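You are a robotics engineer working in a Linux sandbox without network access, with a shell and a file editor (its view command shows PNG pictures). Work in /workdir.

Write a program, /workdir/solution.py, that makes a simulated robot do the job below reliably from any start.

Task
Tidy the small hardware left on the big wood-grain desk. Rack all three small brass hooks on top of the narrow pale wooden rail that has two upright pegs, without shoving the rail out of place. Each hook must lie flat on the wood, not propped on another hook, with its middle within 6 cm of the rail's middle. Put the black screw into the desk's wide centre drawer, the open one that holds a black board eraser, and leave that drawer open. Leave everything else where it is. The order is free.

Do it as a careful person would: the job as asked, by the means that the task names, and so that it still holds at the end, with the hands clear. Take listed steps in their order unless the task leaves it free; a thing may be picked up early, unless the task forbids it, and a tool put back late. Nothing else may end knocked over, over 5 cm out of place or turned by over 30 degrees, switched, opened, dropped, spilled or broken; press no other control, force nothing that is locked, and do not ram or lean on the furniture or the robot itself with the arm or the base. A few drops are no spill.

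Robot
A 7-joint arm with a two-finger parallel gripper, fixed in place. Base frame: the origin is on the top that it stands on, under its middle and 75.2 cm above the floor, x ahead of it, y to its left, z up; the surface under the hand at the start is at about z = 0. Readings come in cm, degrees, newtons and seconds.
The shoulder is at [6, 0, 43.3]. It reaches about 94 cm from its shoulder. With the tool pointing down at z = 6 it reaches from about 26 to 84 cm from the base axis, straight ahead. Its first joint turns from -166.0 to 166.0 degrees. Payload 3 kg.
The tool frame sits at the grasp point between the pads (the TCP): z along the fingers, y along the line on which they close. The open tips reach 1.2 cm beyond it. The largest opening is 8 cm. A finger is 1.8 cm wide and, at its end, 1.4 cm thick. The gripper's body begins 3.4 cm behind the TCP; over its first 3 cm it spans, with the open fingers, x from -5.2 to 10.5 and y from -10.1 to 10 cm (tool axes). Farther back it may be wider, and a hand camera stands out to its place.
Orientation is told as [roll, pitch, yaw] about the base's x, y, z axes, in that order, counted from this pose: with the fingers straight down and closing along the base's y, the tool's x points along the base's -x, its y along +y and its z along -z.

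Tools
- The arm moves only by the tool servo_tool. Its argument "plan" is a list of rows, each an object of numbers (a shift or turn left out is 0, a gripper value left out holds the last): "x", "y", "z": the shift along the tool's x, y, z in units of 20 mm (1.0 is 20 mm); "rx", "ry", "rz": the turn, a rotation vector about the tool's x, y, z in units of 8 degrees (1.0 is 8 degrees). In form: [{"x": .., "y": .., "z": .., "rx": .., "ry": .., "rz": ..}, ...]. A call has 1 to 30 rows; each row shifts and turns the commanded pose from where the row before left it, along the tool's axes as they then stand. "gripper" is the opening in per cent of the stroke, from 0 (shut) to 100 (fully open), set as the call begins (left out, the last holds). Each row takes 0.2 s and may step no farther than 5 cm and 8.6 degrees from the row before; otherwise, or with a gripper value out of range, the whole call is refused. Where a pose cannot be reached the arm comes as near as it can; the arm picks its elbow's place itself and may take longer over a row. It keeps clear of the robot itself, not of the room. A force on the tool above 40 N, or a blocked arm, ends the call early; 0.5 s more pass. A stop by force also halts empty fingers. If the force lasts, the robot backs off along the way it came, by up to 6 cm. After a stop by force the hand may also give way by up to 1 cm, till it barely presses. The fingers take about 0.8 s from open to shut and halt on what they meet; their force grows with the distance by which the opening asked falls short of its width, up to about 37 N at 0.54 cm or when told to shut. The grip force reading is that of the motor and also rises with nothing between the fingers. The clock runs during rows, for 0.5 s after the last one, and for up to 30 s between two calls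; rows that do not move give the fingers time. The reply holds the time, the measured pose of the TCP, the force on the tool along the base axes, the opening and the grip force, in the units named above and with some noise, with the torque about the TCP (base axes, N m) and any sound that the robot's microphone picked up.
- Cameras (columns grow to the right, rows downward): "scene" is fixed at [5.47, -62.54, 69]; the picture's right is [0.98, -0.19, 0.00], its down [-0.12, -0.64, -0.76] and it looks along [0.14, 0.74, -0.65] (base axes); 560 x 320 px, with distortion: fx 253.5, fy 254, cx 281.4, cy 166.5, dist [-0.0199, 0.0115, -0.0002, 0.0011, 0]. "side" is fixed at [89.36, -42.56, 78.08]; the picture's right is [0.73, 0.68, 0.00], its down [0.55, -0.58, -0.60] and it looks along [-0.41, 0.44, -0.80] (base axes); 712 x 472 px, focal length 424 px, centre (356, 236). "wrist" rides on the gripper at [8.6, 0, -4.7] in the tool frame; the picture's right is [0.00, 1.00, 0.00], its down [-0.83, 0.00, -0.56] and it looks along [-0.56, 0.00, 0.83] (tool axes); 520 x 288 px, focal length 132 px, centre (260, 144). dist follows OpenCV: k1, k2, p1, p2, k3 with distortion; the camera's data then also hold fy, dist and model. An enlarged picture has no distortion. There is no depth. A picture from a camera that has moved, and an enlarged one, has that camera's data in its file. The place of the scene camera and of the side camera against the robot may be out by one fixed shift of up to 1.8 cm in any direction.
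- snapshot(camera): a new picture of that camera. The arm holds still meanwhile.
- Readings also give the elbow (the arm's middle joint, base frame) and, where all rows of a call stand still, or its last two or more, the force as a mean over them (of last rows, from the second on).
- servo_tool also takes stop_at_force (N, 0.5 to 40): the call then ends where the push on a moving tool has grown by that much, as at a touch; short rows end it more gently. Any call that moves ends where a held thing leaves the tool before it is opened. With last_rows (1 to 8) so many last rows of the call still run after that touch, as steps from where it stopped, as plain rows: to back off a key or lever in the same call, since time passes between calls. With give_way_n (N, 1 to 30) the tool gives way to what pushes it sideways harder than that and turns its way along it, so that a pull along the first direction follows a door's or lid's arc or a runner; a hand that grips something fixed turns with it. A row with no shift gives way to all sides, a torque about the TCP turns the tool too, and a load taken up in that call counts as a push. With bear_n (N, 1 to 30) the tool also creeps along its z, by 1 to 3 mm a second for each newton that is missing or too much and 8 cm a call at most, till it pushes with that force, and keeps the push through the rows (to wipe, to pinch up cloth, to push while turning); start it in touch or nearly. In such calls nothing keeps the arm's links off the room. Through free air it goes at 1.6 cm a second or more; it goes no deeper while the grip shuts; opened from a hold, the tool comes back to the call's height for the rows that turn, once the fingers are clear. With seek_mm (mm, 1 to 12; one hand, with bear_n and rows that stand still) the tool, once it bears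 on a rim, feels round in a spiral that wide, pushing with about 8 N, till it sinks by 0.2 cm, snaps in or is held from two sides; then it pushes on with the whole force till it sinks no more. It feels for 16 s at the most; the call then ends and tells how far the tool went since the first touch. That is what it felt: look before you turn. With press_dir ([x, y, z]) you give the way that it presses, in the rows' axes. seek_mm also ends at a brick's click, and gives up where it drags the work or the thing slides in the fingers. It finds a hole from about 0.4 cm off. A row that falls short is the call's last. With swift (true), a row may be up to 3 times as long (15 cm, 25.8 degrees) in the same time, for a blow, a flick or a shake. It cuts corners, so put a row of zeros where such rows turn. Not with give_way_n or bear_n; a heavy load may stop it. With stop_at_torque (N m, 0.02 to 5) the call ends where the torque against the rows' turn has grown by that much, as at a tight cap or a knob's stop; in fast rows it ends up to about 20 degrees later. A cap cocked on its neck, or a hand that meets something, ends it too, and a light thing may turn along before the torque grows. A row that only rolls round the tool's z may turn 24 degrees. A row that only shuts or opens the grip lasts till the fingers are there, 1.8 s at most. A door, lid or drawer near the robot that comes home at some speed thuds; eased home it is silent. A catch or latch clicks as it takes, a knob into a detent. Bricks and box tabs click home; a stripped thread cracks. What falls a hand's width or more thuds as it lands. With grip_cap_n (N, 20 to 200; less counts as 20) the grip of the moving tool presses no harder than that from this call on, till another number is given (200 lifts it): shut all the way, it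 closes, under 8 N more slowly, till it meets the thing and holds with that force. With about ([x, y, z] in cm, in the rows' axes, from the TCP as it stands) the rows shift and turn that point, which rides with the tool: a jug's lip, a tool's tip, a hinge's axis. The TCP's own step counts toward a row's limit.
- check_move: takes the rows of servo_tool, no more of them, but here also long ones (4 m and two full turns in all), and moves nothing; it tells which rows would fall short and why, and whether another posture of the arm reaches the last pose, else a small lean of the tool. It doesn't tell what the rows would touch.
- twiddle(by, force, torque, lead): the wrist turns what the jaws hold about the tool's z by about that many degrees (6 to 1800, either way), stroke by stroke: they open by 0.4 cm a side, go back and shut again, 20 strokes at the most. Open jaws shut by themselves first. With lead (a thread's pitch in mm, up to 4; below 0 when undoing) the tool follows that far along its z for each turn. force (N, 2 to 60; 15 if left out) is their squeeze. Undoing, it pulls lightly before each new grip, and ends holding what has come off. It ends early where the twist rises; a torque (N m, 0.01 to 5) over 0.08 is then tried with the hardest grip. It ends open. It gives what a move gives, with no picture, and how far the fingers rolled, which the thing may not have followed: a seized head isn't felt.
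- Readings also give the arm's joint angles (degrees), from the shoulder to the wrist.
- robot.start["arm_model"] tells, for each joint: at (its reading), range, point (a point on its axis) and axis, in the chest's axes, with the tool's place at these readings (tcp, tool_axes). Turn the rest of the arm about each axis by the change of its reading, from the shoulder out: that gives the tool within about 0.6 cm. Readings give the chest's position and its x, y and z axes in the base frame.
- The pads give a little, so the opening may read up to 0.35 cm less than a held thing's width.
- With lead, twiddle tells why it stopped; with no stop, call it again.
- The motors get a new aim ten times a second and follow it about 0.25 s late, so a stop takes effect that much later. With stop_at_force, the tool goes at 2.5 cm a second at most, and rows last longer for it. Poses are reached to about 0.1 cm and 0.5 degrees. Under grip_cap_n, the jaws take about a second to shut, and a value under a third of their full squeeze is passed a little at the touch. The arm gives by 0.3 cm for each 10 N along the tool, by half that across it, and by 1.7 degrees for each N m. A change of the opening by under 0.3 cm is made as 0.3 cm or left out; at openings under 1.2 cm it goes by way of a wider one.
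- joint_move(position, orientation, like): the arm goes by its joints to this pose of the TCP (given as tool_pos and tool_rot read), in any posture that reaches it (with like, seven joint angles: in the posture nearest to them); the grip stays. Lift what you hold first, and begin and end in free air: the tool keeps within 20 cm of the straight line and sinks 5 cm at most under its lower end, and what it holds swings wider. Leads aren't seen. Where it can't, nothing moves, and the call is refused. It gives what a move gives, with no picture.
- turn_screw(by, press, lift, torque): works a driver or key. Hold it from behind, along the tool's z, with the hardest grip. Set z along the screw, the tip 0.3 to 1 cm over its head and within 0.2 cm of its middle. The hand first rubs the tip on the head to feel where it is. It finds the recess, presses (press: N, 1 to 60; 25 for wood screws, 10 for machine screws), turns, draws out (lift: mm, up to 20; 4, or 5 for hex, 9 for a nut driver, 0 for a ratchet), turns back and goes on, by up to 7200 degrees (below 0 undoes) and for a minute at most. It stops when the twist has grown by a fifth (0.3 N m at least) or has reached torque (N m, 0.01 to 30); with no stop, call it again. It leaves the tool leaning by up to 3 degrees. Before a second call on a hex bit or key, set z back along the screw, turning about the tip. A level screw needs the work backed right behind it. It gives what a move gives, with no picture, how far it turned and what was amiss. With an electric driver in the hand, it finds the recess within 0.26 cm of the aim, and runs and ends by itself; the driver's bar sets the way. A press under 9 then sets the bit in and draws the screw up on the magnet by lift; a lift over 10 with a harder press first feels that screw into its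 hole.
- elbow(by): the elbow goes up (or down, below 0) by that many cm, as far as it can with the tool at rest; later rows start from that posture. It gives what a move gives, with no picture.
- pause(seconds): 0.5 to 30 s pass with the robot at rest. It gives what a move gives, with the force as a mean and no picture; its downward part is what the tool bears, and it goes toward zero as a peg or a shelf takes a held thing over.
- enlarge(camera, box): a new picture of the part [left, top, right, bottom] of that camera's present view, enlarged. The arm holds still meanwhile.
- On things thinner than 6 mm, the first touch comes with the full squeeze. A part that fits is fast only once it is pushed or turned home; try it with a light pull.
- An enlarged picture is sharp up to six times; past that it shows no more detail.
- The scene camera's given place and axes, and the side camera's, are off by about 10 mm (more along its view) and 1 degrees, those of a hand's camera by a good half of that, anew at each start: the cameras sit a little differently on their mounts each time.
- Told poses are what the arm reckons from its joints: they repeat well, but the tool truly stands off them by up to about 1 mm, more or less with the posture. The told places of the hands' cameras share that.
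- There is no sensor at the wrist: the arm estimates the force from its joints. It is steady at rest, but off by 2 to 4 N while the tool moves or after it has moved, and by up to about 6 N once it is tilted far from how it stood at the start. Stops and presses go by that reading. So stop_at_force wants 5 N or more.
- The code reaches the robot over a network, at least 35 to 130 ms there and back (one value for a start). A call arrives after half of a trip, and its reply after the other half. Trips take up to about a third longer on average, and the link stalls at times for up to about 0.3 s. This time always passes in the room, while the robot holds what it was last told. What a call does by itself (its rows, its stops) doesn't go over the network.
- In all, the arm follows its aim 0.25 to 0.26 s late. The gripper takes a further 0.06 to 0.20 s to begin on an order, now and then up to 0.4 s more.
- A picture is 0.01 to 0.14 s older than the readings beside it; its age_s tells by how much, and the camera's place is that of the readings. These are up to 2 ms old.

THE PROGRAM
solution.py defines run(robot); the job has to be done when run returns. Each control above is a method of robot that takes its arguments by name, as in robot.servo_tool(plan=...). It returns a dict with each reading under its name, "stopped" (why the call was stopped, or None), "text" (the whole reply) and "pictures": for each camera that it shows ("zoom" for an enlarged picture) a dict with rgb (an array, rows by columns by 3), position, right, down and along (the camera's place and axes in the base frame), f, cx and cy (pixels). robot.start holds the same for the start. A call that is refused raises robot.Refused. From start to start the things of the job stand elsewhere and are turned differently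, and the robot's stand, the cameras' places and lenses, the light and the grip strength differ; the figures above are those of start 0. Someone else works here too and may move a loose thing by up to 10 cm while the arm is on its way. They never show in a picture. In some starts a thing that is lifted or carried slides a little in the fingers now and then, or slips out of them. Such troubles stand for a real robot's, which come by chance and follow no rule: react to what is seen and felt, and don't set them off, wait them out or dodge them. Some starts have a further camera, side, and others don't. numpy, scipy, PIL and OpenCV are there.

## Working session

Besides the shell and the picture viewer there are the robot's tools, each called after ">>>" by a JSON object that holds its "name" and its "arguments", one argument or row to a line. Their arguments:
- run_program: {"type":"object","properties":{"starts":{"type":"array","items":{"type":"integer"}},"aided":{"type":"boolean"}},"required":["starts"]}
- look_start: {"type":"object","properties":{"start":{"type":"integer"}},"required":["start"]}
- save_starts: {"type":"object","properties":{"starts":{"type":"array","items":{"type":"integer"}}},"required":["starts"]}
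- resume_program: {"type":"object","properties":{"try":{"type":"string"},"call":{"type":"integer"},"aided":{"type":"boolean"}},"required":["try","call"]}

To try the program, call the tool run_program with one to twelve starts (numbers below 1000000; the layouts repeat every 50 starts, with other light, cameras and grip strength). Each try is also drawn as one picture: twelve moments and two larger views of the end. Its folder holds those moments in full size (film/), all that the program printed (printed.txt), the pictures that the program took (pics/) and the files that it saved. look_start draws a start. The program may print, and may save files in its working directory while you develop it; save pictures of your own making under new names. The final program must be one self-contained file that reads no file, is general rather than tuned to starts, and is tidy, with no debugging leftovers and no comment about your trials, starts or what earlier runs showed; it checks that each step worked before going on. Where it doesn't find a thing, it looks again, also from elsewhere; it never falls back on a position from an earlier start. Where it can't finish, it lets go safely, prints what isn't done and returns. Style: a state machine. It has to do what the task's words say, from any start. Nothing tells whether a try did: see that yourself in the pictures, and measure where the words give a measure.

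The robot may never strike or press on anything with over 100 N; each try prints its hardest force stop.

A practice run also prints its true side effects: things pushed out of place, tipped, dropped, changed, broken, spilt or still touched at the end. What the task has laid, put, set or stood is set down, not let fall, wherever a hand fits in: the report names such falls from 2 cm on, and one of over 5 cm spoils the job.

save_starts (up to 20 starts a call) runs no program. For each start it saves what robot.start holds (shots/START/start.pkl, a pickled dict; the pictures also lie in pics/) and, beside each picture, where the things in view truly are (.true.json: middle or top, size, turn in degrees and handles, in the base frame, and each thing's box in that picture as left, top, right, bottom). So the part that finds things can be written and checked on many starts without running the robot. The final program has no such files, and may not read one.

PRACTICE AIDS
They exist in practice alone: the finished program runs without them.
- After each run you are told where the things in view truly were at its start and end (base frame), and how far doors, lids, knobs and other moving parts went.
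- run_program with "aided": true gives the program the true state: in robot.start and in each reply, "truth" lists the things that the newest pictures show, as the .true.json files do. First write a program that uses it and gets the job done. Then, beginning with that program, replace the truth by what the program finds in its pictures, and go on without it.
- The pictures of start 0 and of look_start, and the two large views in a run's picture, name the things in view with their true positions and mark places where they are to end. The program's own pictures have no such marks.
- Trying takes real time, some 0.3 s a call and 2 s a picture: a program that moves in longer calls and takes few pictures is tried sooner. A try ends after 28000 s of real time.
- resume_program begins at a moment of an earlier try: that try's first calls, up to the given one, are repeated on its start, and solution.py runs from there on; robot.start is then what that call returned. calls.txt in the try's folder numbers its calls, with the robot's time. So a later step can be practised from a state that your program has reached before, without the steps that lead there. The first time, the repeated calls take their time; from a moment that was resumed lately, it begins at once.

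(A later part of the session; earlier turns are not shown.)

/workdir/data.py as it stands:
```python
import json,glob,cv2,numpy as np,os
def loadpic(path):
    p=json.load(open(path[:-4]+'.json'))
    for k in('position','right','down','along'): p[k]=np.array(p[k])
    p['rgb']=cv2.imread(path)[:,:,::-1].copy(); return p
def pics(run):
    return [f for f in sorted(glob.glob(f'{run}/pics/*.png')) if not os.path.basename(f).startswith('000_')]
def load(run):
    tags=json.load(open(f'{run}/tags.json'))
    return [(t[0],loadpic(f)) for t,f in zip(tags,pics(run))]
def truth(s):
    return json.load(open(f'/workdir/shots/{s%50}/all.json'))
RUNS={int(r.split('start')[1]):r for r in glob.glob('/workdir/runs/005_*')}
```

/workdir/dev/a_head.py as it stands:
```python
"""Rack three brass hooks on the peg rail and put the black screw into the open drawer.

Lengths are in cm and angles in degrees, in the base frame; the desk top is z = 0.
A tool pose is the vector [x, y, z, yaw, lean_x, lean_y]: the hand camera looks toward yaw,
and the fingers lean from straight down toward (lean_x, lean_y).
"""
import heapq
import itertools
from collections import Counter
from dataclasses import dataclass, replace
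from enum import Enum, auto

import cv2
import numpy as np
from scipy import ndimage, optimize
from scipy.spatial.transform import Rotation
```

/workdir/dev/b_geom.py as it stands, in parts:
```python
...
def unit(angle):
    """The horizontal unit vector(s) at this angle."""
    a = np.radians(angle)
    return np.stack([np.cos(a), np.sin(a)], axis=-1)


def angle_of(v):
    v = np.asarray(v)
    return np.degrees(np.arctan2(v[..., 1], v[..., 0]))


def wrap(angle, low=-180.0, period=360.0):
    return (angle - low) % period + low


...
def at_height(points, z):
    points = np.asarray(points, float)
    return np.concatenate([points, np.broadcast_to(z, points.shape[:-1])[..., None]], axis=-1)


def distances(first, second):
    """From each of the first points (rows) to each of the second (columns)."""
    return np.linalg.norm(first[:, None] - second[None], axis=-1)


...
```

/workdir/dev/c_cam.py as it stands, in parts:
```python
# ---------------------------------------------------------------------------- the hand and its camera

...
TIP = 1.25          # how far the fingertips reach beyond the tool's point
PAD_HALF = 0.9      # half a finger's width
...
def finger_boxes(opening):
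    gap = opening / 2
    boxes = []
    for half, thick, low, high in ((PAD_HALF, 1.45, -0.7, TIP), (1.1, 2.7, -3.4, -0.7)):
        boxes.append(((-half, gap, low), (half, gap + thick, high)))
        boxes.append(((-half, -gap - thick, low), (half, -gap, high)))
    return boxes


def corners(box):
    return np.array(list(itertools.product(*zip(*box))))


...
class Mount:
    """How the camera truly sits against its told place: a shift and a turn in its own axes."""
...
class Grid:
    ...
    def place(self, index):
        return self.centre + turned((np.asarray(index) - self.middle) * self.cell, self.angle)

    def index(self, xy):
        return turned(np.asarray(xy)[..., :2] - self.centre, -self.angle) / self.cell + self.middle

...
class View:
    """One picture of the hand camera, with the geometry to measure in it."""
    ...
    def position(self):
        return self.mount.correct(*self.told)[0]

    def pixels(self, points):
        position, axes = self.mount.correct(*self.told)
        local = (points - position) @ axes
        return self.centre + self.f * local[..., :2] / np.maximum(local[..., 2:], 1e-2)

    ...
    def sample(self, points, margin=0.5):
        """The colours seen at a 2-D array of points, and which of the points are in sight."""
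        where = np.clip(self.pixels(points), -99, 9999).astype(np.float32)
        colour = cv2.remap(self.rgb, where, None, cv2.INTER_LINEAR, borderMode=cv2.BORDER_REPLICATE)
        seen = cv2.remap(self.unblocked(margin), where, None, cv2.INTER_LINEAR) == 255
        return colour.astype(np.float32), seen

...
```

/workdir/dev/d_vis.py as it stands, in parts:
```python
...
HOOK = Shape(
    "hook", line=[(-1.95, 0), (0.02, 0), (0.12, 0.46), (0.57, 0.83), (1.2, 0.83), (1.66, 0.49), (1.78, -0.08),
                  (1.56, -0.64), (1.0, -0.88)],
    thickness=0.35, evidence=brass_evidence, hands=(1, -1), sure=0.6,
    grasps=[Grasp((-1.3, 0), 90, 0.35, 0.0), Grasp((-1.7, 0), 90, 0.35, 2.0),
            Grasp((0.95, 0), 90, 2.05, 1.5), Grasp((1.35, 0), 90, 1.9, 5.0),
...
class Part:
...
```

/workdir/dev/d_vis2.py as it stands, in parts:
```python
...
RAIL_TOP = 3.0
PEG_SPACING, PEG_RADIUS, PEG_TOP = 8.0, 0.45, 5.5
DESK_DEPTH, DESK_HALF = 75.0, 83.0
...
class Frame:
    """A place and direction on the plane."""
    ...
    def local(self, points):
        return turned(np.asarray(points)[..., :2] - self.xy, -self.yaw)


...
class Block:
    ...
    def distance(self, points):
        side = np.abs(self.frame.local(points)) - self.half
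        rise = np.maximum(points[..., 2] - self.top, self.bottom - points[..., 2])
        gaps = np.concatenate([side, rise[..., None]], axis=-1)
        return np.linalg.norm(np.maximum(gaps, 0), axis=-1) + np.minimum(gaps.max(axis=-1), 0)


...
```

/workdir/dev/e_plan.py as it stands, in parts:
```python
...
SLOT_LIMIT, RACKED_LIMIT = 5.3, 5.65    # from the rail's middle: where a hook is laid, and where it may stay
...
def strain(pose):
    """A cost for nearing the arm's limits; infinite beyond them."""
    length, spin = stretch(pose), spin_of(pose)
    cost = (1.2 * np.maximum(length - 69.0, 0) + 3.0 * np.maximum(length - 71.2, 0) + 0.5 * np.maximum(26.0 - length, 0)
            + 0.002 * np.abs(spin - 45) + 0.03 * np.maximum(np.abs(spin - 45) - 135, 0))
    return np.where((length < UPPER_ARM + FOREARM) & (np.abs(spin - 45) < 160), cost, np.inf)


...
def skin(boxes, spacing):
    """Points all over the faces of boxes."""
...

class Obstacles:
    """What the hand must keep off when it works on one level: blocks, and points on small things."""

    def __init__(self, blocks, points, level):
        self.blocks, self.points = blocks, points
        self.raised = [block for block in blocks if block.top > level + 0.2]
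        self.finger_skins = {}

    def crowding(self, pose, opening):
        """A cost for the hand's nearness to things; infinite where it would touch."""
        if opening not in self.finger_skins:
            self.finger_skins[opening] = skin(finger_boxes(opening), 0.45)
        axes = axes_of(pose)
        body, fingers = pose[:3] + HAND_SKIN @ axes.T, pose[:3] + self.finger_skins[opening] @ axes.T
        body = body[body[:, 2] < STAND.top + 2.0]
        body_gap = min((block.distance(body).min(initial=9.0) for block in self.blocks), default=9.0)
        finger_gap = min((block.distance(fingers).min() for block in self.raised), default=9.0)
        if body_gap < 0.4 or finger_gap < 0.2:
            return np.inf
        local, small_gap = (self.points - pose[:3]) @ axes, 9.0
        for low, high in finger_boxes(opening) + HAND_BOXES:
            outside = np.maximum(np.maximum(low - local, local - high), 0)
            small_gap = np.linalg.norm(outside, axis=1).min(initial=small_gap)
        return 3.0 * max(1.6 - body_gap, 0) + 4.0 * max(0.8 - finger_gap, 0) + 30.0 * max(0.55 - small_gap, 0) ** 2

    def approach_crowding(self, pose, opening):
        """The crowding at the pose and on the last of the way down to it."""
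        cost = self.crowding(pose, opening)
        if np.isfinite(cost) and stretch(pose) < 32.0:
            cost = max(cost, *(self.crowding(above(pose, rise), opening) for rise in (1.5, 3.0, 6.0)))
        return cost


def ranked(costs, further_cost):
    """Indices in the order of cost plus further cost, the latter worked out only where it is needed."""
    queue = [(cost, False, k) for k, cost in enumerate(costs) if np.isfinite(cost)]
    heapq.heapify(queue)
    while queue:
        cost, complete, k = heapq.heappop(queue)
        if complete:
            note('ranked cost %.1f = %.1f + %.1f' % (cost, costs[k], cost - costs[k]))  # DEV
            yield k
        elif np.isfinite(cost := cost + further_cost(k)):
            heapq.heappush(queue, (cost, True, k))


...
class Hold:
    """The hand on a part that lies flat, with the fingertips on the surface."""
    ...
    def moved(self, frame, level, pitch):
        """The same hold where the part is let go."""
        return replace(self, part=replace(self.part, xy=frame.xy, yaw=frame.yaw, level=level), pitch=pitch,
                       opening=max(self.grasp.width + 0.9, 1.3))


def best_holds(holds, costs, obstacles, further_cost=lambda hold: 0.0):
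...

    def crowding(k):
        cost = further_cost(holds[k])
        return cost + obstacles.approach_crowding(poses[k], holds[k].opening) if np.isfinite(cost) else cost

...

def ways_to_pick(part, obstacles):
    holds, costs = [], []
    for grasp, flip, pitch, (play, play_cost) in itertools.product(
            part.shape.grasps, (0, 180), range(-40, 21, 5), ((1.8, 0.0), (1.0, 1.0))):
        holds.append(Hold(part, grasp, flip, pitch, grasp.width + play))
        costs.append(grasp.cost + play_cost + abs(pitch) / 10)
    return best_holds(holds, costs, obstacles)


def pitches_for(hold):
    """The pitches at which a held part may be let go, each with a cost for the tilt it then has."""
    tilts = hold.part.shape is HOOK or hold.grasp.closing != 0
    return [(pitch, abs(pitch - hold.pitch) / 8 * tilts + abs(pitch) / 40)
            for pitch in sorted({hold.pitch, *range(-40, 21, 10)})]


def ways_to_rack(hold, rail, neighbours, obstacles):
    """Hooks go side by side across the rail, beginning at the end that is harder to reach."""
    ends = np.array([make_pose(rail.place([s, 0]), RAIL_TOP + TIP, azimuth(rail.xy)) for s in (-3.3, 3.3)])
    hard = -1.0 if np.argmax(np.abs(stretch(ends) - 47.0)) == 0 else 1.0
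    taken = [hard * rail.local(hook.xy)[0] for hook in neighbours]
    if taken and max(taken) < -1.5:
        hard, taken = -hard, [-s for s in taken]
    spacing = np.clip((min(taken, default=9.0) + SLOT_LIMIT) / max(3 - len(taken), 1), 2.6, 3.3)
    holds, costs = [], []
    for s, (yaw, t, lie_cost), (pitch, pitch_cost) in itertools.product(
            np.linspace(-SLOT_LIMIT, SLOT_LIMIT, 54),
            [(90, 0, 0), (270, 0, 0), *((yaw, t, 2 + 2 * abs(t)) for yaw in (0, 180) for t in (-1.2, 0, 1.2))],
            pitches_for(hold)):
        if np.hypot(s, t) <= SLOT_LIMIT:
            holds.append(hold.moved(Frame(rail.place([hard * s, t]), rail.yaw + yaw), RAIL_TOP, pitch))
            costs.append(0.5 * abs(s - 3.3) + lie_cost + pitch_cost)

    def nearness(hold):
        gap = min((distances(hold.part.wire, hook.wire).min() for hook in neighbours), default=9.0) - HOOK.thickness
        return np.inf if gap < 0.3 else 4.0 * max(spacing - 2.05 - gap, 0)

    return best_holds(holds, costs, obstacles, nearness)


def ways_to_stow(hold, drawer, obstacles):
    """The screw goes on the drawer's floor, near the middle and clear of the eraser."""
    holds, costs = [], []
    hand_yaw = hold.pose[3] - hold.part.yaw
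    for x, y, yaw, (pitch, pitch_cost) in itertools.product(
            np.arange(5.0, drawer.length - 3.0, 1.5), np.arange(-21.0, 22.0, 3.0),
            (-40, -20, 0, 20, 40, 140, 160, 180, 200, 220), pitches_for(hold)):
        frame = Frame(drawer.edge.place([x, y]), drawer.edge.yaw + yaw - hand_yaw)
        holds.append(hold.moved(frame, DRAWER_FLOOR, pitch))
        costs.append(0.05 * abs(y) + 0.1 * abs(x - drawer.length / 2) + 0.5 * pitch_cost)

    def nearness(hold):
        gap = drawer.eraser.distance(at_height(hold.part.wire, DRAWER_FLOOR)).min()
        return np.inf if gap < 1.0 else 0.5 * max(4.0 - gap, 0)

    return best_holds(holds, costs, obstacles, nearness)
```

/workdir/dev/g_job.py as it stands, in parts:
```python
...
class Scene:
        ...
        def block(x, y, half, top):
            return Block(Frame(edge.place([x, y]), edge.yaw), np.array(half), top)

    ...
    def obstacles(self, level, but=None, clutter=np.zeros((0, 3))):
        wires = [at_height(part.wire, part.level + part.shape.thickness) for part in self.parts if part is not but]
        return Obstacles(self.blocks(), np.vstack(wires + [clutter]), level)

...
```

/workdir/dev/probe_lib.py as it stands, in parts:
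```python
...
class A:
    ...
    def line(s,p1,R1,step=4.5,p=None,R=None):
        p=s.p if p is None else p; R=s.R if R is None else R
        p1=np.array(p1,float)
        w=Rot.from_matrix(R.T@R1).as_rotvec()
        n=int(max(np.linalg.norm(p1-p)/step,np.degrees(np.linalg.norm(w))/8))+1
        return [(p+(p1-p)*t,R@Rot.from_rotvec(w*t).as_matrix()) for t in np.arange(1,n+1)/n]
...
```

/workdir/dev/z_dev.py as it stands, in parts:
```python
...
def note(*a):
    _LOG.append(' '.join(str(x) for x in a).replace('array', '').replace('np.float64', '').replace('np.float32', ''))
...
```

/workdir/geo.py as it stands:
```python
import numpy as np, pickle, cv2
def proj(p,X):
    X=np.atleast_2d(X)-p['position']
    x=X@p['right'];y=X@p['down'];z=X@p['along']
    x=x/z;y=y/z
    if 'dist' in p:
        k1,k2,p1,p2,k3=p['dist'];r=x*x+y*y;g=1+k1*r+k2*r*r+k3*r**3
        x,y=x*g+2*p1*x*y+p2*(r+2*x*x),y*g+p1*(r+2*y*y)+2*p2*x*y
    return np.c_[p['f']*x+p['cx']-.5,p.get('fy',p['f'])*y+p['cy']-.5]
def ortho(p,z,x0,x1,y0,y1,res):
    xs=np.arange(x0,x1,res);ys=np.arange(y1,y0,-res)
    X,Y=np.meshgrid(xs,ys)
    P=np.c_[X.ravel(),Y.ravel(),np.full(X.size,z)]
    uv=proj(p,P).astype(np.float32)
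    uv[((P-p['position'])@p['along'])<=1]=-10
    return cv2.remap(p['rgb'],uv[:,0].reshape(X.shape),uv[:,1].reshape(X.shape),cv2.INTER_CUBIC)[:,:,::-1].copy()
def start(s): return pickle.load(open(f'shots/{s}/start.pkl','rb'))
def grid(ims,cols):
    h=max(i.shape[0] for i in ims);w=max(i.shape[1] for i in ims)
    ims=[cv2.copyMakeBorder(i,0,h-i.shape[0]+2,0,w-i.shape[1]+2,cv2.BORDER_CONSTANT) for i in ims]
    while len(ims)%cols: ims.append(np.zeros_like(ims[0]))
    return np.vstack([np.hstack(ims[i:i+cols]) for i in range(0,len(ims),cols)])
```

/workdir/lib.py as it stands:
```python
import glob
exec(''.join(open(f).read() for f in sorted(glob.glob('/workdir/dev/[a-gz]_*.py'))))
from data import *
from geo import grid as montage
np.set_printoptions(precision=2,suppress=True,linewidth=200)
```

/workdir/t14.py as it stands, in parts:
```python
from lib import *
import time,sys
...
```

```bash
cd /workdir; sed -i 's/^from lib import \*/from lib import *\nfrom lib import _LOG/' t14.py; python t14.py
```

```text
 0 | s r32 g0 p0 c0.1 >10,6 y-180 p-10 c1.3 | h r35 g0 p0 c0.1 >3.3,0,90 p0 c0.1 | h r39 g0 p0 c0.2 >-0.3,-0,-90 p0 c1.9 | h r61 g0 p0 c0.2 >-3.5,-0,-90 p0 c4.3  3s
 1 | s r66 g0 p0 c0.1 >10,3 y160 p-10 c1.1 | h r46 g0 p0 c0.2 >-3.3,0,-90 p0 c0.2 | h r57 g0 p0 c0.0 >0.1,0,-90 p0 c1.9 | h r68 g0 p0 c0.2 >3.3,0,-90 p0 c3.9  2s
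 2 | s r78 g0 p15 c1.5 >10,3 y160 p-10 c2.0 | h r34 g0 p0 c0.1 >-3.3,0,90 p0 c0.2 | h r45 g0 p0 c0.1 >0.1,-0,90 p0 c1.9 | h r50 g0 p0 c0.0 >3.3,-0,90 p0 c3.9  8s
 3 | s r48 g0 p0 c0.1 >12,-0 y0 p0 c1.2 | h r79 g2 p15 c3.7 >2.5,0,90 p15 c0.9 | h r71 g0 p0 c1.0 >-0.9,0,90 p0 c2.2 | h r52 g0 p0 c0.1 >-5.3,0,-180 p0 c6.4  2s
 4 | s r31 g0 p0 c1.8 >12,-0 y0 p0 c1.2 | h r84 g0 p20 c10.0 >-3.3,-0,-90 p20 c0.7 | h r68 g0 p0 c0.0 >0.1,-0,-90 p0 c1.9 | h r53 g0 p0 c0.0 >3.3,0,-90 p0 c3.9  2s
 5 | s r61 g0 p0 c0.1 >10,3 y160 p-10 c1.1 | h r50 g0 p0 c0.1 >-3.3,0,90 p0 c0.1 | h r60 g0 p0 c1.0 >0.3,-0,-90 p0 c1.9 | h r77 g0 p-10 c1.4 >3.5,-0,-90 p-10 c4.6  1s
 6 | s r70 g5 p0 c4.5 >10,3 y160 p-10 c0.4 | h r36 g0 p0 c0.1 >-3.3,-0,90 p0 c0.1 | h r44 g4 p0 c3.7 >1.1,-0,90 p0 c2.3 | h r78 g0 p15 c4.3 >3.7,0,90 p15 c8.1  2s
 7 | s r31 g0 p0 c0.1 >12,0 y0 p0 c1.2 | h r78 g0 p10 c1.1 >-3.3,-0,-90 p10 c0.4 | h r32 g0 p0 c0.2 >0.1,-0,-90 p0 c1.9  2s
 8 | s r43 g0 p0 c0.0 >12,-0 y0 p0 c1.2 | h r85 g5 p-40 c14.4 >-2.5,0,90 p-40 c2.3 | h r65 g0 p0 c0.6 >1.1,0,-90 p0 c2.3 | h r54 g0 p0 c0.2 >5.3,0,0 p0 c6.6  2s
 9 | s r47 g0 p0 c0.1 >12,-0 y0 p0 c1.2 | h r76 g0 p-5 c0.7 >-3.3,-0,90 p-5 c0.2 | h r53 g0 p0 c0.2 >0.1,0,90 p0 c1.8 | h r41 g0 p0 c0.2 >3.3,0,90 p0 c4.0  2s
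10 | s r78 g0 p15 c1.6 >10,3 y160 p-10 c2.1 | h r25 g0 p0 c0.1 >2.1,0,90 p0 c3.0 | h r44 g0 p0 c0.1 >-1.9,-0,0 p0 c5.9 | h r67 g0 p0 c0.1 >5.1,0,-180 p0 c12.2  9s
11 | s r36 g0 p0 c0.2 >12,-0 y0 p0 c1.2 | h r71 g0 p0 c0.1 >-3.3,0,-90 p0 c0.1 | h r45 g0 p0 c0.1 >0.1,0,-90 p0 c1.8 | h r37 g0 p0 c0.0 >3.3,-0,-90 p0 c4.0  2s
12 | s r61 g0 p0 c0.0 >14,-18 y-180 p-10 c6.2 | h r42 g0 p0 c0.2 >-3.3,0,-90 p0 c0.2 | h r44 g0 p0 c0.1 >0.1,0,-90 p0 c1.9 | h r54 g0 p0 c0.1 >3.3,-0,-90 p0 c4.0  2s
13 | s r74 g0 p0 c0.2 >10,3 y160 p-10 c1.1 | h r52 g0 p0 c0.1 >3.3,-0,-90 p0 c0.0 | h r55 g0 p0 c0.1 >-0.1,0,-90 p0 c1.7 | h r55 g0 p0 c0.1 >-3.5,0,90 p0 c4.3  1s
14 | s r30 g0 p0 c0.1 >12,-0 y0 p0 c1.2 | h r60 g0 p0 c0.0 >-3.3,0,-90 p0 c0.1 | h r47 g2 p0 c1.6 >0.7,0,90 p0 c2.1 | h r30 g0 p0 c0.2 >4.9,-0,0 p0 c6.3  2s
15 | s r44 g0 p0 c0.1 >10,12 y160 p-10 c1.7 | h r73 g0 p0 c0.1 >3.3,0,-90 p0 c0.1 | h r40 g2 p0 c1.9 >-1.1,-0,-90 p0 c2.3 | h r46 g0 p0 c0.1 >-5.3,-0,-180 p0 c6.5  2s
16 | s r49 g0 p0 c0.2 >12,-0 y0 p0 c1.2 | h r76 g0 p-20 c2.2 >-3.3,-0,-90 p-20 c0.6 | h r62 g0 p0 c0.0 >0.3,-0,90 p0 c1.9 | h r54 g0 p0 c0.1 >3.5,0,90 p0 c4.3  2s
17 | s r21 g0 p0 c1.5 >12,0 y0 p0 c1.2 | h r72 g0 p0 c0.1 >-3.3,0,90 p0 c0.1 | h r38 g0 p0 c0.1 >0.1,-0,90 p0 c1.8 | h r24 g0 p5 c0.7 >3.3,-0,90 p5 c4.1  2s
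18 | s r24 g0 p0 c0.0 >12,6 y0 p0 c1.5 | h r58 g0 p0 c0.0 >-3.3,0,90 p0 c0.1 | h r40 g0 p0 c0.1 >0.3,0,-90 p0 c1.9 | h r38 g0 p0 c0.0 >3.5,-0,-90 p0 c4.8  3s
19 | s r44 g0 p0 c0.1 >12,0 y0 p0 c1.2 | h r83 g0 p-30 c5.1 >-3.3,0,90 p-30 c0.8 | h r52 g0 p0 c0.2 >0.1,-0,90 p0 c1.7 | h r33 g0 p0 c0.2 >3.5,-0,-90 p0 c4.3  2s
20 | s r31 g0 p0 c0.1 >12,-0 y0 p0 c1.2 | h r60 g0 p-5 c0.6 >-3.3,0,90 p-5 c0.2 | h r52 g0 p0 c0.0 >0.3,-0,-90 p0 c1.9 | h r45 g0 p0 c0.1 >3.5,-0,-90 p0 c4.3  2s
21 | s r57 g0 p0 c0.1 >12,-0 y0 p0 c1.2 | h r78 g6 p15 c4.4 >-2.3,0,90 p15 c0.9 | h r64 g7 p15 c5.5 >-5.3,0,90 p15 c2.8 | h r38 g0 p0 c0.0 >1.3,-0,-90 p0 c2.3  3s
22 | s r28 g0 p0 c0.0 >12,0 y0 p0 c1.2 | h r46 g0 p0 c0.0 >-3.3,0,90 p0 c0.1 | h r42 g2 p0 c1.8 >0.3,0,-90 p0 c1.9 | h r21 g0 p0 c1.6 >3.5,0,-90 p0 c4.3  3s
23 | s r83 g5 p-30 c9.2 >10,3 y160 p-10 c0.5 | h r46 g0 p0 c0.0 >3.3,0,-90 p0 c0.1 | h r51 g0 p0 c0.0 >-0.3,-0,90 p0 c1.9 | h r66 g0 p0 c0.0 >-3.5,-0,90 p0 c4.3  1s
24 | s r23 g1 p-10 c2.7 >11,0 y0 p-10 c0.3 | h r58 g0 p0 c0.0 >-3.3,-0,90 p0 c0.1 | h r43 g0 p5 c1.1 >0.1,0,90 p5 c1.9 | h r28 g0 p0 c0.2 >3.3,0,90 p0 c4.0  1s
25 | s r41 g0 p0 c0.0 >12,0 y0 p0 c1.2 | h r79 g0 p15 c2.5 >-3.3,0,90 p15 c0.5 | h r64 g0 p0 c0.0 >0.3,0,-90 p0 c1.9 | h r38 g0 p0 c0.2 >3.5,-0,-90 p0 c4.5  2s
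26 | s r51 g0 p0 c0.1 >12,-0 y0 p0 c1.2 | h r73 g0 p0 c0.1 >3.3,0,90 p0 c0.1 | h r60 g0 p0 c0.0 >-0.1,0,90 p0 c1.8 | h r35 g0 p0 c0.0 >-3.3,-0,90 p0 c4.0  2s
27 | s r21 g0 p-30 c3.0 >9,0 y0 p-30 c0.4 | h r61 g0 p0 c0.1 >3.3,0,90 p0 c0.0 | h r51 g0 p0 c0.1 >-0.3,0,-90 p0 c1.8 | h r34 g0 p0 c0.1 >-3.5,0,-90 p0 c4.3  1s
28 | s r38 g0 p0 c0.2 >12,9 y0 p0 c1.6 | h r70 g0 p0 c0.2 >-3.3,-0,90 p0 c0.1 | h r51 g0 p0 c0.2 >0.3,0,-90 p0 c1.9 | h r33 g0 p0 c0.2 >3.5,-0,-90 p0 c4.3  2s
29 | s r22 g0 p10 c1.7 >14,-0 y0 p10 c1.7 | h r74 g0 p0 c0.0 >3.3,-0,-90 p0 c0.2 | h r48 g0 p0 c0.2 >-0.1,0,-90 p0 c1.9 | h r36 g0 p0 c0.2 >-3.3,0,-90 p0 c3.9  5s
30 | s r46 g0 p0 c0.0 >12,0 y0 p0 c1.2 | h r86 g3 p-35 c14.8 >2.7,0,90 p-35 c1.2 | h r58 g0 p0 c0.1 >-0.9,-0,-90 p0 c2.1 | h r44 g0 p0 c0.1 >-5.1,0,-180 p0 c6.4  3s
31 | s r41 g0 p0 c0.0 >12,0 y0 p0 c1.2 | h r81 g2 p-25 c4.6 >-2.5,0,-90 p-25 c1.2 | h r50 g0 p0 c0.1 >0.9,-0,-90 p0 c2.3 | h r31 g0 p0 c0.0 >5.3,0,0 p0 c6.3  3s
32 | s r66 g0 p0 c0.1 >12,-0 y0 p0 c1.2 | h r81 g2 p15 c4.7 >2.5,-0,90 p15 c3.4 | h r67 g0 p0 c0.1 >-1.7,-0,-180 p-10 c7.5 | h r45 g0 p0 c0.1 >0.9,0,-90 p0 c15.7  3s
33 | s r85 g1 p-35 c10.6 >9,-3 y-180 p-20 c7.3 | h r32 g0 p0 c0.1 >3.3,0,90 p0 c0.1 | h r52 g0 p0 c0.1 >-0.3,0,-90 p0 c1.9 | h r75 g0 p0 c0.0 >-3.5,0,-90 p0 c4.4  3s
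34 | s r56 g0 p0 c0.1 >10,12 y160 p-10 c2.1 | h r73 g0 p0 c0.2 >-3.3,-0,-90 p0 c0.1 | h r56 g0 p0 c0.0 >0.1,0,-90 p0 c1.8 | h r42 g0 p0 c0.2 >3.3,0,-90 p0 c3.8  2s
35 | s r37 g0 p0 c0.1 >12,-0 y0 p0 c1.2 | h r76 g0 p0 c0.1 >3.3,0,90 p0 c0.0 | h r60 g0 p0 c0.8 >-0.3,-0,-90 p0 c1.8 | h r32 g0 p0 c0.2 >-3.5,-0,-90 p0 c4.3  2s
36 | s r69 g0 p0 c0.1 >10,3 y160 p-10 c1.1 | h r42 g0 p0 c0.1 >-3.3,0,-90 p0 c0.1 | h r36 g0 p0 c0.2 >0.1,0,-90 p0 c1.8 | h r76 g0 p-20 c2.5 >3.5,0,90 p-20 c4.6  2s
37 | s r57 g0 p0 c0.0 >12,-0 y0 p0 c1.2 | h r83 g7 p-30 c10.3 >-3.3,0,90 p-30 c1.0 | h r63 g0 p0 c0.1 >0.1,-0,90 p0 c1.8 | h r35 g0 p0 c0.1 >3.3,-0,90 p0 c4.1  2s
38 | s r53 g0 p0 c0.1 >10,3 y160 p-10 c1.2 | h r33 g0 p0 c0.1 >1.1,0,90 p0 c3.0 | h r39 g0 p0 c0.0 >-2.1,-0,90 p0 c3.8 | h r50 g0 p0 c0.0 >5.1,0,0 p-30 c7.5  3s
39 | s r29 g1 p5 c3.0 >14,-0 y0 p0 c1.3 | h r68 g0 p0 c0.1 >3.3,0,-90 p0 c0.1 | h r44 g0 p0 c0.1 >-0.1,-0,-90 p0 c1.9 | h r33 g0 p-10 c1.0 >-3.3,-0,-90 p-10 c4.1  4s
```

```bash
cd /workdir; cat > t15.py <<'E'
from lib import *
import pickle
M=pickle.load(open('mounts.pkl','rb'))
d=load(RUNS[0]); m=Mount(); m.error=M[0]
v=View(d[14][1],m); K=5
im=cv2.resize(v.rgb[165:288,90:430],None,fx=K,fy=K,interpolation=cv2.INTER_CUBIC)
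for box in [((-.9,4,-.7),(.9,5.45,1.25)),((-1,4,-1.7),(1,6.1,-.7)),((-1.1,4,-3.4),(1.1,6.7,-1.7))]:
  for sg in (1,-1):
    c=corners(box)*(1,sg,1); px=(v.pixels(v.tool_position+c@v.tool_axes.T)+.5-(90,165))*K
    for i in range(8):
        for j in range(i):
            if bin(i^j).count('1')==1: cv2.line(im,tuple(px[i].astype(int)),tuple(px[j].astype(int)),(255,0,0),1)
ims=[im]
row=[]
for s in (0,1,2,3):
    d=load(RUNS[s]); m=Mount(); m.error=M[s]; rl=[t for t in truth(s) if t['name']=='dowel rail'][0]; R=Frame(np.array(rl['centre'][:2]),rl['yaw'])
    best=[]
    for k,p in d:
        v=View(p,m)
        for e in (-8,8):
            xy=R.place([e,0]); a,b=v.pixels(at_height(np.array([xy,xy]),np.array([3,5.5])))
            if 10<a[0]<510 and 10<a[1]<(170 if v.f<200 else 278) and 10<b[0]<510 and 10<b[1]<278: best.append((np.linalg.norm(a-b),v,xy))
    _,v,xy=max(best,key=lambda t:t[0])
    n=unit(angle_of(xy-v.position[:2])+90)
    u,z=np.meshgrid(np.arange(-2,2,.01),np.arange(6.5,2.5,-.01))
    c,_=v.sample(np.dstack([xy+u[...,None]*n,z])); c=c.astype(np.uint8)
    c[::50,::4]=0; c[::4,::50]=0; row.append(c); print('slant',np.degrees(np.arctan2(np.linalg.norm(xy-v.position[:2]),v.position[2]-5)))
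ims.append(np.hstack(row))
cv2.imwrite('view/m.png',montage(ims,1)[:,:,::-1])
E
python t15.py
```

```text
slant 21.982659256598616
slant 26.912548843195903
slant 30.092594094738196
slant 41.26800970781918
```

View /workdir/view/m.png

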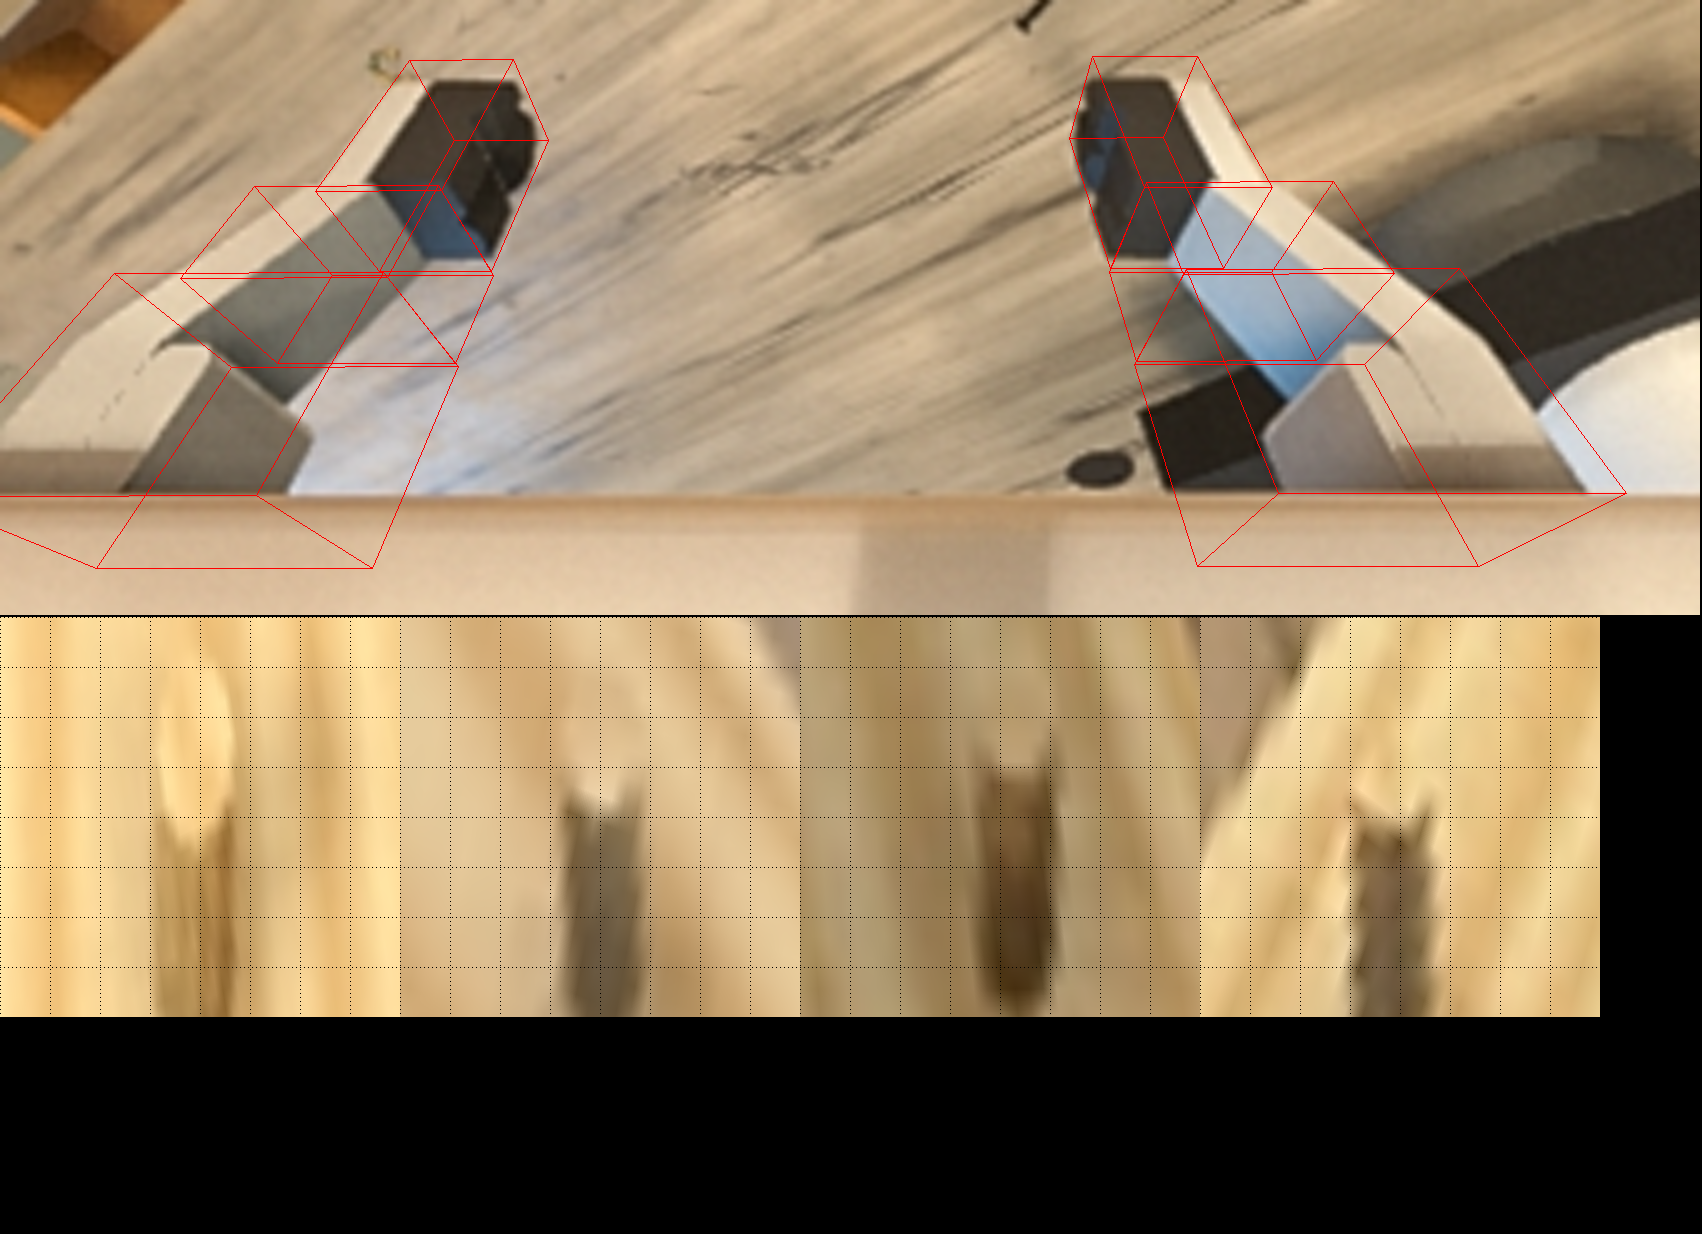

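```bash
cd /workdir; python - <<'E'
p='/workdir/dev/c_cam.py'; s=open(p).read()
s=s.replace("((PAD_HALF, 1.45, -0.7, TIP), (1.1, 2.7, -3.4, -0.7))","((PAD_HALF, 1.45, -0.7, TIP), (1.0, 1.9, -1.4, -0.7), (1.1, 2.7, -3.4, -1.4))")
open(p,'w').write(s)
p='/workdir/dev/d_vis2.py'; s=open(p).read()
s=s.replace("8.0, 0.45, 5.5","8.0, 0.42, 5.3")
open(p,'w').write(s)
p='/workdir/dev/e_plan.py'; s=open(p).read()
a=s.index('def ways_to_rack'); b=s.index('def ways_to_stow')
s=s[:a]+'''def squeeze(gap):
    """A cost for the gap between two hooks on the rail."""
    return np.where(gap < 0.3, np.inf, 6.0 * np.maximum(1.3 - gap, 0) ** 2)


def slot_costs(slots, rail, obstacles):
    """What it would cost to lay a hook, held in the usual way, across the rail at each slot."""
    costs = []
    for s in slots:
        holds = [Hold(Part(HOOK, rail.place([s, 0]), rail.yaw + yaw, 1, RAIL_TOP), HOOK.grasps[0], flip, pitch, 1.3)
                 for yaw, flip, pitch in itertools.product((90, 270), (0, 180), (-15, 0, 15))]
        ease = [abs(hold.pitch) / 8 + strain(hold.pose) for hold in holds]
        costs.append(min(0.04 * s ** 2 + min(ease[k] + obstacles.crowding(holds[k].pose, 1.3)
                                             for k in np.argsort(ease)[:3]), 15.0))
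    return np.array(costs)


def ways_to_rack(hold, rail, neighbours, obstacles):
    """Hooks go side by side across the rail if they can, leaving room for those still to come."""
    slots = np.linspace(-SLOT_LIMIT, SLOT_LIMIT, 37)
    holds, costs = [], []
    for s, (yaw, t, lie_cost), (pitch, pitch_cost) in itertools.product(
            slots, [(90, 0, 0), (270, 0, 0), *((yaw, t, 3 + 2 * abs(t)) for yaw in (0, 180) for t in (-1.2, 0, 1.2))],
            pitches_for(hold)):
        if np.hypot(s, t) <= SLOT_LIMIT + 0.01:
            holds.append(hold.moved(Frame(rail.place([s, t]), rail.yaw + yaw), RAIL_TOP, pitch))
            unlike = sum(abs(wrap(rail.yaw + yaw - hook.yaw)) > 45 for hook in neighbours)
            costs.append(0.04 * s ** 2 + lie_cost + pitch_cost + 0.5 * unlike)
    later = slot_costs(slots, rail, replace(obstacles, points=np.zeros((0, 3))))
    to_come = 2 - len(neighbours)

    def room_cost(hold):
        cost = sum(squeeze(distances(hold.part.wire, hook.wire).min() - HOOK.thickness) for hook in neighbours)
        free = later.copy()
        for hook in neighbours + [hold.part]:
            free += squeeze(np.abs(slots[:, None] - rail.local(hook.wire)[:, 0]).min(axis=1) - 1.25)
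        if to_come == 2:
            free = free[:, None] + free + squeeze(np.abs(slots[:, None] - slots) - 2.1)
        return cost + min(free.min(), 40.0) * (to_come > 0)

    return best_holds(holds, costs, obstacles, room_cost)


'''+s[b:]
a=s.index('class Obstacles'); b=s.index('    def crowding')
s=s[:a]+'''@functools.cache
def finger_skin(opening):
    return skin(finger_boxes(opening), 0.45)


@dataclass
class Obstacles:
    """What the hand must keep off when it works on one level: blocks, and points on small things."""
    blocks: list
    points: np.ndarray
    level: float

'''+s[b:]
s=s.replace('''        if opening not in self.finger_skins:
            self.finger_skins[opening] = skin(finger_boxes(opening), 0.45)
''','').replace('self.finger_skins[opening]','finger_skin(opening)')
s=s.replace("finger_gap = min((block.distance(fingers).min() for block in self.raised), default=9.0)","finger_gap = min(block.distance(fingers).min() for block in self.blocks if block.top > self.level + 0.2)")
s=s.replace("body_gap = min((block.distance(body).min(initial=9.0) for block in self.blocks), default=9.0)","body_gap = min(block.distance(body).min(initial=9.0) for block in self.blocks)")
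a=s.index('def ranked'); b=s.index('# ------',a)
s=s[:a]+'''def ranked(costs, *further_costs):
    """Indices in the order of their summed costs; the further ones are worked out only where needed."""
    queue = [(cost, 0, k) for k, cost in enumerate(costs) if np.isfinite(cost)]
    heapq.heapify(queue)
    while queue:
        cost, stage, k = heapq.heappop(queue)
        if stage == len(further_costs):
            note('ranked cost %.1f = %.1f + %.1f' % (cost, costs[k], cost - costs[k]))  # DEV
            yield k
        elif np.isfinite(cost := cost + further_costs[stage](k)):
            heapq.heappush(queue, (cost, stage + 1, k))


'''+s[b:]
a=s.index('    def crowding(k):'); b=s.index('def ways_to_pick')
s=s[:a].rstrip()+'''
    order = ranked(np.array(costs) + strain(poses), lambda k: further_cost(holds[k]),
                   lambda k: obstacles.approach_crowding(poses[k], holds[k].opening))
    return (holds[k] for k in order)


'''+s[b:]
open(p,'w').write(s)
p='/workdir/dev/a_head.py'; s=open(p).read()
s=s.replace('import heapq','import functools\nimport heapq')
open(p,'w').write(s)
E
python t14.py
```

```text
 0 | s r32 g0 p0 c0.1 >10,6 y-180 p-10 c1.3 | h r35 g0 p0 c0.1 >3.2,-0,90 p0 c1.4 | h r39 g0 p0 c0.2 >0.0,0,90 p0 c1.0 | h r61 g0 p0 c0.2 >-3.2,0,90 p0 c0.9  3s
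 1 | s r66 g0 p0 c0.1 >10,3 y160 p-10 c1.1 | h r46 g0 p0 c0.2 >-3.2,0,-90 p0 c1.6 | h r57 g0 p0 c0.0 >0.0,0,-90 p0 c1.0 | h r68 g0 p0 c0.2 >3.2,0,-90 p0 c0.7  2s
 2 | s r78 g0 p15 c1.5 >10,3 y160 p-10 c2.0 | h r34 g0 p0 c0.1 >3.2,0,90 p0 c1.5 | h r45 g0 p0 c0.1 >0.0,0,90 p0 c1.0 | h r50 g0 p0 c0.0 >-3.2,-0,90 p0 c0.7  9s
 3 | s r48 g0 p0 c0.1 >12,-0 y0 p0 c1.2 | h r79 g2 p15 c3.7 >0.0,0,90 p15 c1.9 | h r71 g0 p-5 c1.0 >3.2,-0,90 p-5 c1.5 | h r52 g0 p0 c0.1 >-3.2,0,90 p0 c0.6  3s
 4 | s r31 g0 p0 c1.8 >12,-0 y0 p0 c1.2 | h r84 g0 p20 c10.0 >-3.8,-0,-90 p20 c2.0 | h r68 g0 p0 c0.0 >3.2,0,-90 p0 c0.8 | h r53 g0 p0 c0.0 >-0.3,-0,-90 p0 c0.2  3s
 5 | s r61 g0 p0 c0.1 >10,3 y160 p-10 c1.1 | h r50 g0 p0 c0.1 >3.2,-0,90 p0 c1.4 | h r60 g0 p0 c1.0 >0.0,0,90 p0 c1.0 | h r77 g0 p-10 c1.4 >-3.5,0,90 p-10 c1.0  2s
 6 | s r70 g5 p0 c4.5 >10,3 y160 p-10 c0.4 | h r36 g0 p0 c0.1 >3.2,0,90 p0 c1.4 | h r44 g4 p0 c3.6 >-3.2,0,90 p0 c1.7 | h r78 g0 p15 c4.3 >0.0,0,90 p15 c0.6  2s
 7 | s r31 g0 p0 c0.1 >12,0 y0 p0 c1.2 | h r78 g0 p10 c1.1 >-3.5,-0,-90 p10 c1.8 | h r32 g0 p0 c0.2 >-0.3,-0,-90 p0 c0.9  2s
 8 | s r43 g0 p0 c0.0 >12,-0 y0 p0 c1.2 | h r85 g5 p-40 c14.4 >0.0,0,90 p-40 c3.1 | h r65 g0 p0 c0.6 >3.2,0,90 p0 c1.4 | h r54 g0 p0 c0.2 >-3.2,-0,90 p0 c0.9  3s
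 9 | s r47 g0 p0 c0.1 >12,-0 y0 p0 c1.2 | h r76 g0 p-5 c0.7 >3.5,0,90 p-5 c1.4 | h r53 g0 p0 c0.2 >0.3,-0,90 p0 c0.7 | h r41 g0 p0 c0.2 >-3.2,0,90 p0 c0.9  3s
10 | s r78 g0 p15 c1.6 >10,3 y160 p-10 c2.1 | h r25 g0 p0 c0.1 >-1.8,-0,90 p-20 c8.8 | h r44 g0 p0 c0.1 >1.5,0,90 p0 c4.2 | h r67 g0 p0 c0.1 >4.7,0,90 p0 c3.0  9s
11 | s r36 g0 p0 c0.2 >12,-0 y0 p0 c1.2 | h r71 g0 p0 c0.1 >-3.2,0,-90 p0 c1.4 | h r45 g0 p0 c0.1 >0.0,0,-90 p0 c0.8 | h r37 g0 p0 c0.0 >3.2,-0,-90 p0 c0.8  3s
12 | s r61 g0 p0 c0.0 >14,-18 y-180 p-10 c6.2 | h r42 g0 p0 c0.2 >-3.2,-0,-90 p0 c1.6 | h r44 g0 p0 c0.1 >0.0,0,-90 p0 c0.9 | h r54 g0 p0 c0.1 >3.2,0,-90 p0 c0.7  3s
13 | s r74 g0 p0 c0.2 >10,3 y160 p-10 c1.1 | h r52 g0 p0 c0.1 >-3.2,0,-90 p0 c1.2 | h r55 g0 p0 c0.1 >0.0,0,-90 p0 c0.7 | h r55 g0 p0 c0.1 >3.5,0,90 p0 c1.6  2s
14 | s r30 g0 p0 c0.1 >12,-0 y0 p0 c1.2 | h r60 g0 p0 c0.0 >-3.2,0,-90 p0 c1.3 | h r47 g2 p0 c1.6 >0.6,-0,90 p0 c2.8 | h r30 g0 p0 c0.2 >3.5,-0,90 p0 c2.7  3s
15 | s r44 g0 p0 c0.1 >10,12 y160 p-10 c1.7 | h r73 g0 p0 c0.1 >-3.2,0,-90 p0 c1.3 | h r40 g2 p0 c1.8 >3.8,-0,-90 p0 c2.5 | h r46 g0 p0 c0.1 >0.3,0,-90 p0 c0.7  2s
16 | s r49 g0 p0 c0.2 >12,-0 y0 p0 c1.2 | h r76 g0 p-20 c2.2 >-3.2,0,-90 p-20 c1.8 | h r62 g0 p0 c0.0 >3.2,0,90 p0 c1.3 | h r54 g0 p0 c0.1 >0.3,0,90 p0 c1.6  3s
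17 | s r21 g0 p0 c1.5 >12,0 y0 p0 c1.2 | h r72 g0 p0 c0.1 >3.2,0,90 p0 c1.4 | h r38 g0 p0 c0.1 >0.0,0,90 p0 c0.8 | h r24 g0 p5 c0.7 >-3.2,-0,90 p5 c0.9  3s
18 | s r24 g0 p0 c0.0 >12,6 y0 p0 c1.5 | h r58 g0 p0 c0.0 >3.2,0,90 p0 c1.3 | h r40 g0 p0 c0.1 >0.0,0,90 p0 c1.1 | h r38 g0 p0 c0.0 >-3.2,-0,90 p0 c0.6  4s
19 | s r44 g0 p0 c0.1 >12,0 y0 p0 c1.2 | h r83 g0 p-30 c5.1 >-3.8,-0,90 p-30 c1.8 | h r52 g0 p0 c0.2 >3.2,0,90 p0 c0.5 | h r33 g0 p0 c0.2 >-0.3,-0,-90 p0 c1.0  3s
20 | s r31 g0 p0 c0.1 >12,-0 y0 p0 c1.2 | h r60 g0 p0 c0.5 >3.2,-0,90 p0 c1.3 | h r52 g0 p0 c0.0 >0.0,0,90 p0 c1.2 | h r45 g0 p0 c0.1 >-3.2,0,90 p0 c1.0  3s
21 | s r57 g0 p0 c0.1 >12,-0 y0 p0 c1.2 | h r78 g6 p15 c4.4 >3.8,-0,90 p15 c1.5 | h r64 g7 p15 c5.5 >-3.8,0,90 p15 c1.2 | h r38 g0 p0 c0.0 >0.0,0,-90 p0 c1.0  3s
22 | s r28 g0 p0 c0.0 >12,0 y0 p0 c1.2 | h r46 g0 p0 c0.0 >3.2,0,90 p0 c1.4 | h r42 g2 p0 c1.8 >-3.8,-0,90 p0 c2.7 | h r21 g0 p0 c1.6 >-0.3,-0,90 p0 c0.3  3s
23 | s r83 g5 p-30 c9.2 >10,3 y160 p-10 c0.5 | h r46 g0 p0 c0.0 >-3.2,-0,-90 p0 c1.4 | h r51 g0 p0 c0.0 >0.0,0,-90 p0 c1.0 | h r66 g0 p0 c0.0 >3.2,0,-90 p0 c0.8  1s
24 | s r23 g1 p-10 c2.7 >11,0 y0 p-10 c0.3 | h r58 g0 p0 c0.0 >3.2,-0,90 p0 c1.4 | h r43 g0 p5 c1.0 >0.0,0,90 p5 c0.9 | h r28 g0 p0 c0.2 >-3.2,0,90 p0 c0.8  1s
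25 | s r41 g0 p0 c0.0 >12,0 y0 p0 c1.2 | h r79 g0 p15 c2.5 >3.8,-0,90 p15 c1.7 | h r64 g0 p0 c0.0 >-3.2,-0,90 p0 c0.8 | h r38 g0 p0 c0.2 >0.3,-0,90 p0 c0.1  3s
26 | s r51 g0 p0 c0.1 >12,-0 y0 p0 c1.2 | h r73 g0 p0 c0.1 >3.2,-0,90 p0 c1.5 | h r60 g0 p0 c0.0 >0.0,0,90 p0 c0.9 | h r35 g0 p0 c0.0 >-3.2,0,90 p0 c0.7  3s
27 | s r21 g0 p-30 c3.0 >9,0 y0 p-30 c0.4 | h r61 g0 p0 c0.1 >3.2,-0,90 p0 c1.1 | h r51 g0 p0 c0.1 >-3.2,0,-90 p0 c1.2 | h r34 g0 p0 c0.1 >-0.3,0,-90 p0 c1.6  1s
28 | s r38 g0 p0 c0.2 >12,9 y0 p0 c1.6 | h r70 g0 p0 c0.2 >3.2,-0,90 p0 c1.4 | h r51 g0 p0 c0.2 >0.0,0,90 p0 c1.0 | h r33 g0 p0 c0.2 >-3.2,-0,90 p0 c0.8  3s
29 | s r22 g0 p10 c1.7 >14,-0 y0 p10 c1.7 | h r74 g0 p0 c0.0 >-3.2,-0,-90 p0 c1.6 | h r48 g0 p0 c0.2 >0.0,0,-90 p0 c1.0 | h r36 g0 p0 c0.2 >3.2,0,-90 p0 c0.7  5s
30 | s r46 g0 p0 c0.0 >12,0 y0 p0 c1.2 | h r86 g3 p-35 c14.8 >3.5,-0,90 p-35 c2.0 | h r58 g0 p0 c0.1 >-3.2,-0,-90 p0 c1.1 | h r44 g0 p0 c0.1 >0.0,0,-90 p0 c0.6  3s
31 | s r41 g0 p0 c0.0 >12,0 y0 p0 c1.2 | h r81 g2 p-25 c4.6 >-3.2,0,-90 p-25 c2.3 | h r50 g0 p0 c0.1 >0.0,0,-90 p0 c1.0 | h r31 g0 p0 c0.0 >3.2,-0,-90 p0 c0.7  3s
32 | s r66 g0 p0 c0.1 >12,-0 y0 p0 c1.2 | h r81 g2 p15 c4.7 >-2.7,-0,0 p10 c14.1 | h r67 g0 p0 c0.1 >4.7,0,90 p0 c5.9 | h r45 g0 p0 c0.1 >1.8,-0,90 p0 c4.8  3s
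33 | s r85 g1 p-35 c10.6 >9,-3 y-180 p-20 c7.3 | h r32 g0 p0 c0.1 >3.2,-0,90 p0 c1.5 | h r52 g0 p0 c0.1 >0.0,0,90 p0 c1.0 | h r75 g0 p0 c0.0 >-3.2,0,90 p0 c0.7  3s
34 | s r56 g0 p0 c0.1 >10,12 y160 p-10 c2.1 | h r73 g0 p0 c0.1 >-3.2,-0,-90 p0 c1.3 | h r56 g0 p0 c0.0 >0.0,0,-90 p0 c0.7 | h r42 g0 p0 c0.2 >3.2,0,-90 p0 c0.6  2s
35 | s r37 g0 p0 c0.1 >12,-0 y0 p0 c1.2 | h r76 g0 p0 c0.1 >3.2,-0,90 p0 c1.1 | h r60 g0 p0 c0.7 >-3.2,0,-90 p0 c1.2 | h r32 g0 p0 c0.2 >-0.3,0,-90 p0 c1.6  3s
36 | s r69 g0 p0 c0.1 >10,3 y160 p-10 c1.1 | h r42 g0 p0 c0.1 >-3.2,-0,-90 p0 c1.4 | h r36 g0 p0 c0.2 >0.0,0,-90 p0 c0.8 | h r76 g0 p-20 c2.5 >3.2,0,-90 p-20 c1.5  2s
37 | s r57 g0 p0 c0.0 >12,-0 y0 p0 c1.2 | h r83 g7 p-30 c10.3 >3.8,-0,-90 p-30 c2.0 | h r63 g0 p0 c0.1 >-3.2,0,-90 p0 c0.8 | h r35 g0 p0 c0.1 >0.3,-0,-90 p0 c0.1  3s
38 | s r53 g0 p0 c0.1 >10,3 y160 p-10 c1.2 | h r33 g0 p0 c0.1 >1.8,0,90 p0 c8.3 | h r39 g0 p0 c0.0 >-1.5,-0,90 p0 c4.6 | h r50 g0 p0 c0.0 >-4.7,-0,90 p0 c3.1  3s
39 | s r29 g1 p5 c3.0 >14,-0 y0 p0 c1.3 | h r68 g0 p0 c0.1 >-3.2,0,-90 p0 c1.5 | h r44 g0 p0 c0.1 >0.0,0,-90 p0 c1.0 | h r33 g0 p-10 c1.0 >3.5,0,-90 p-10 c0.9  5s
```

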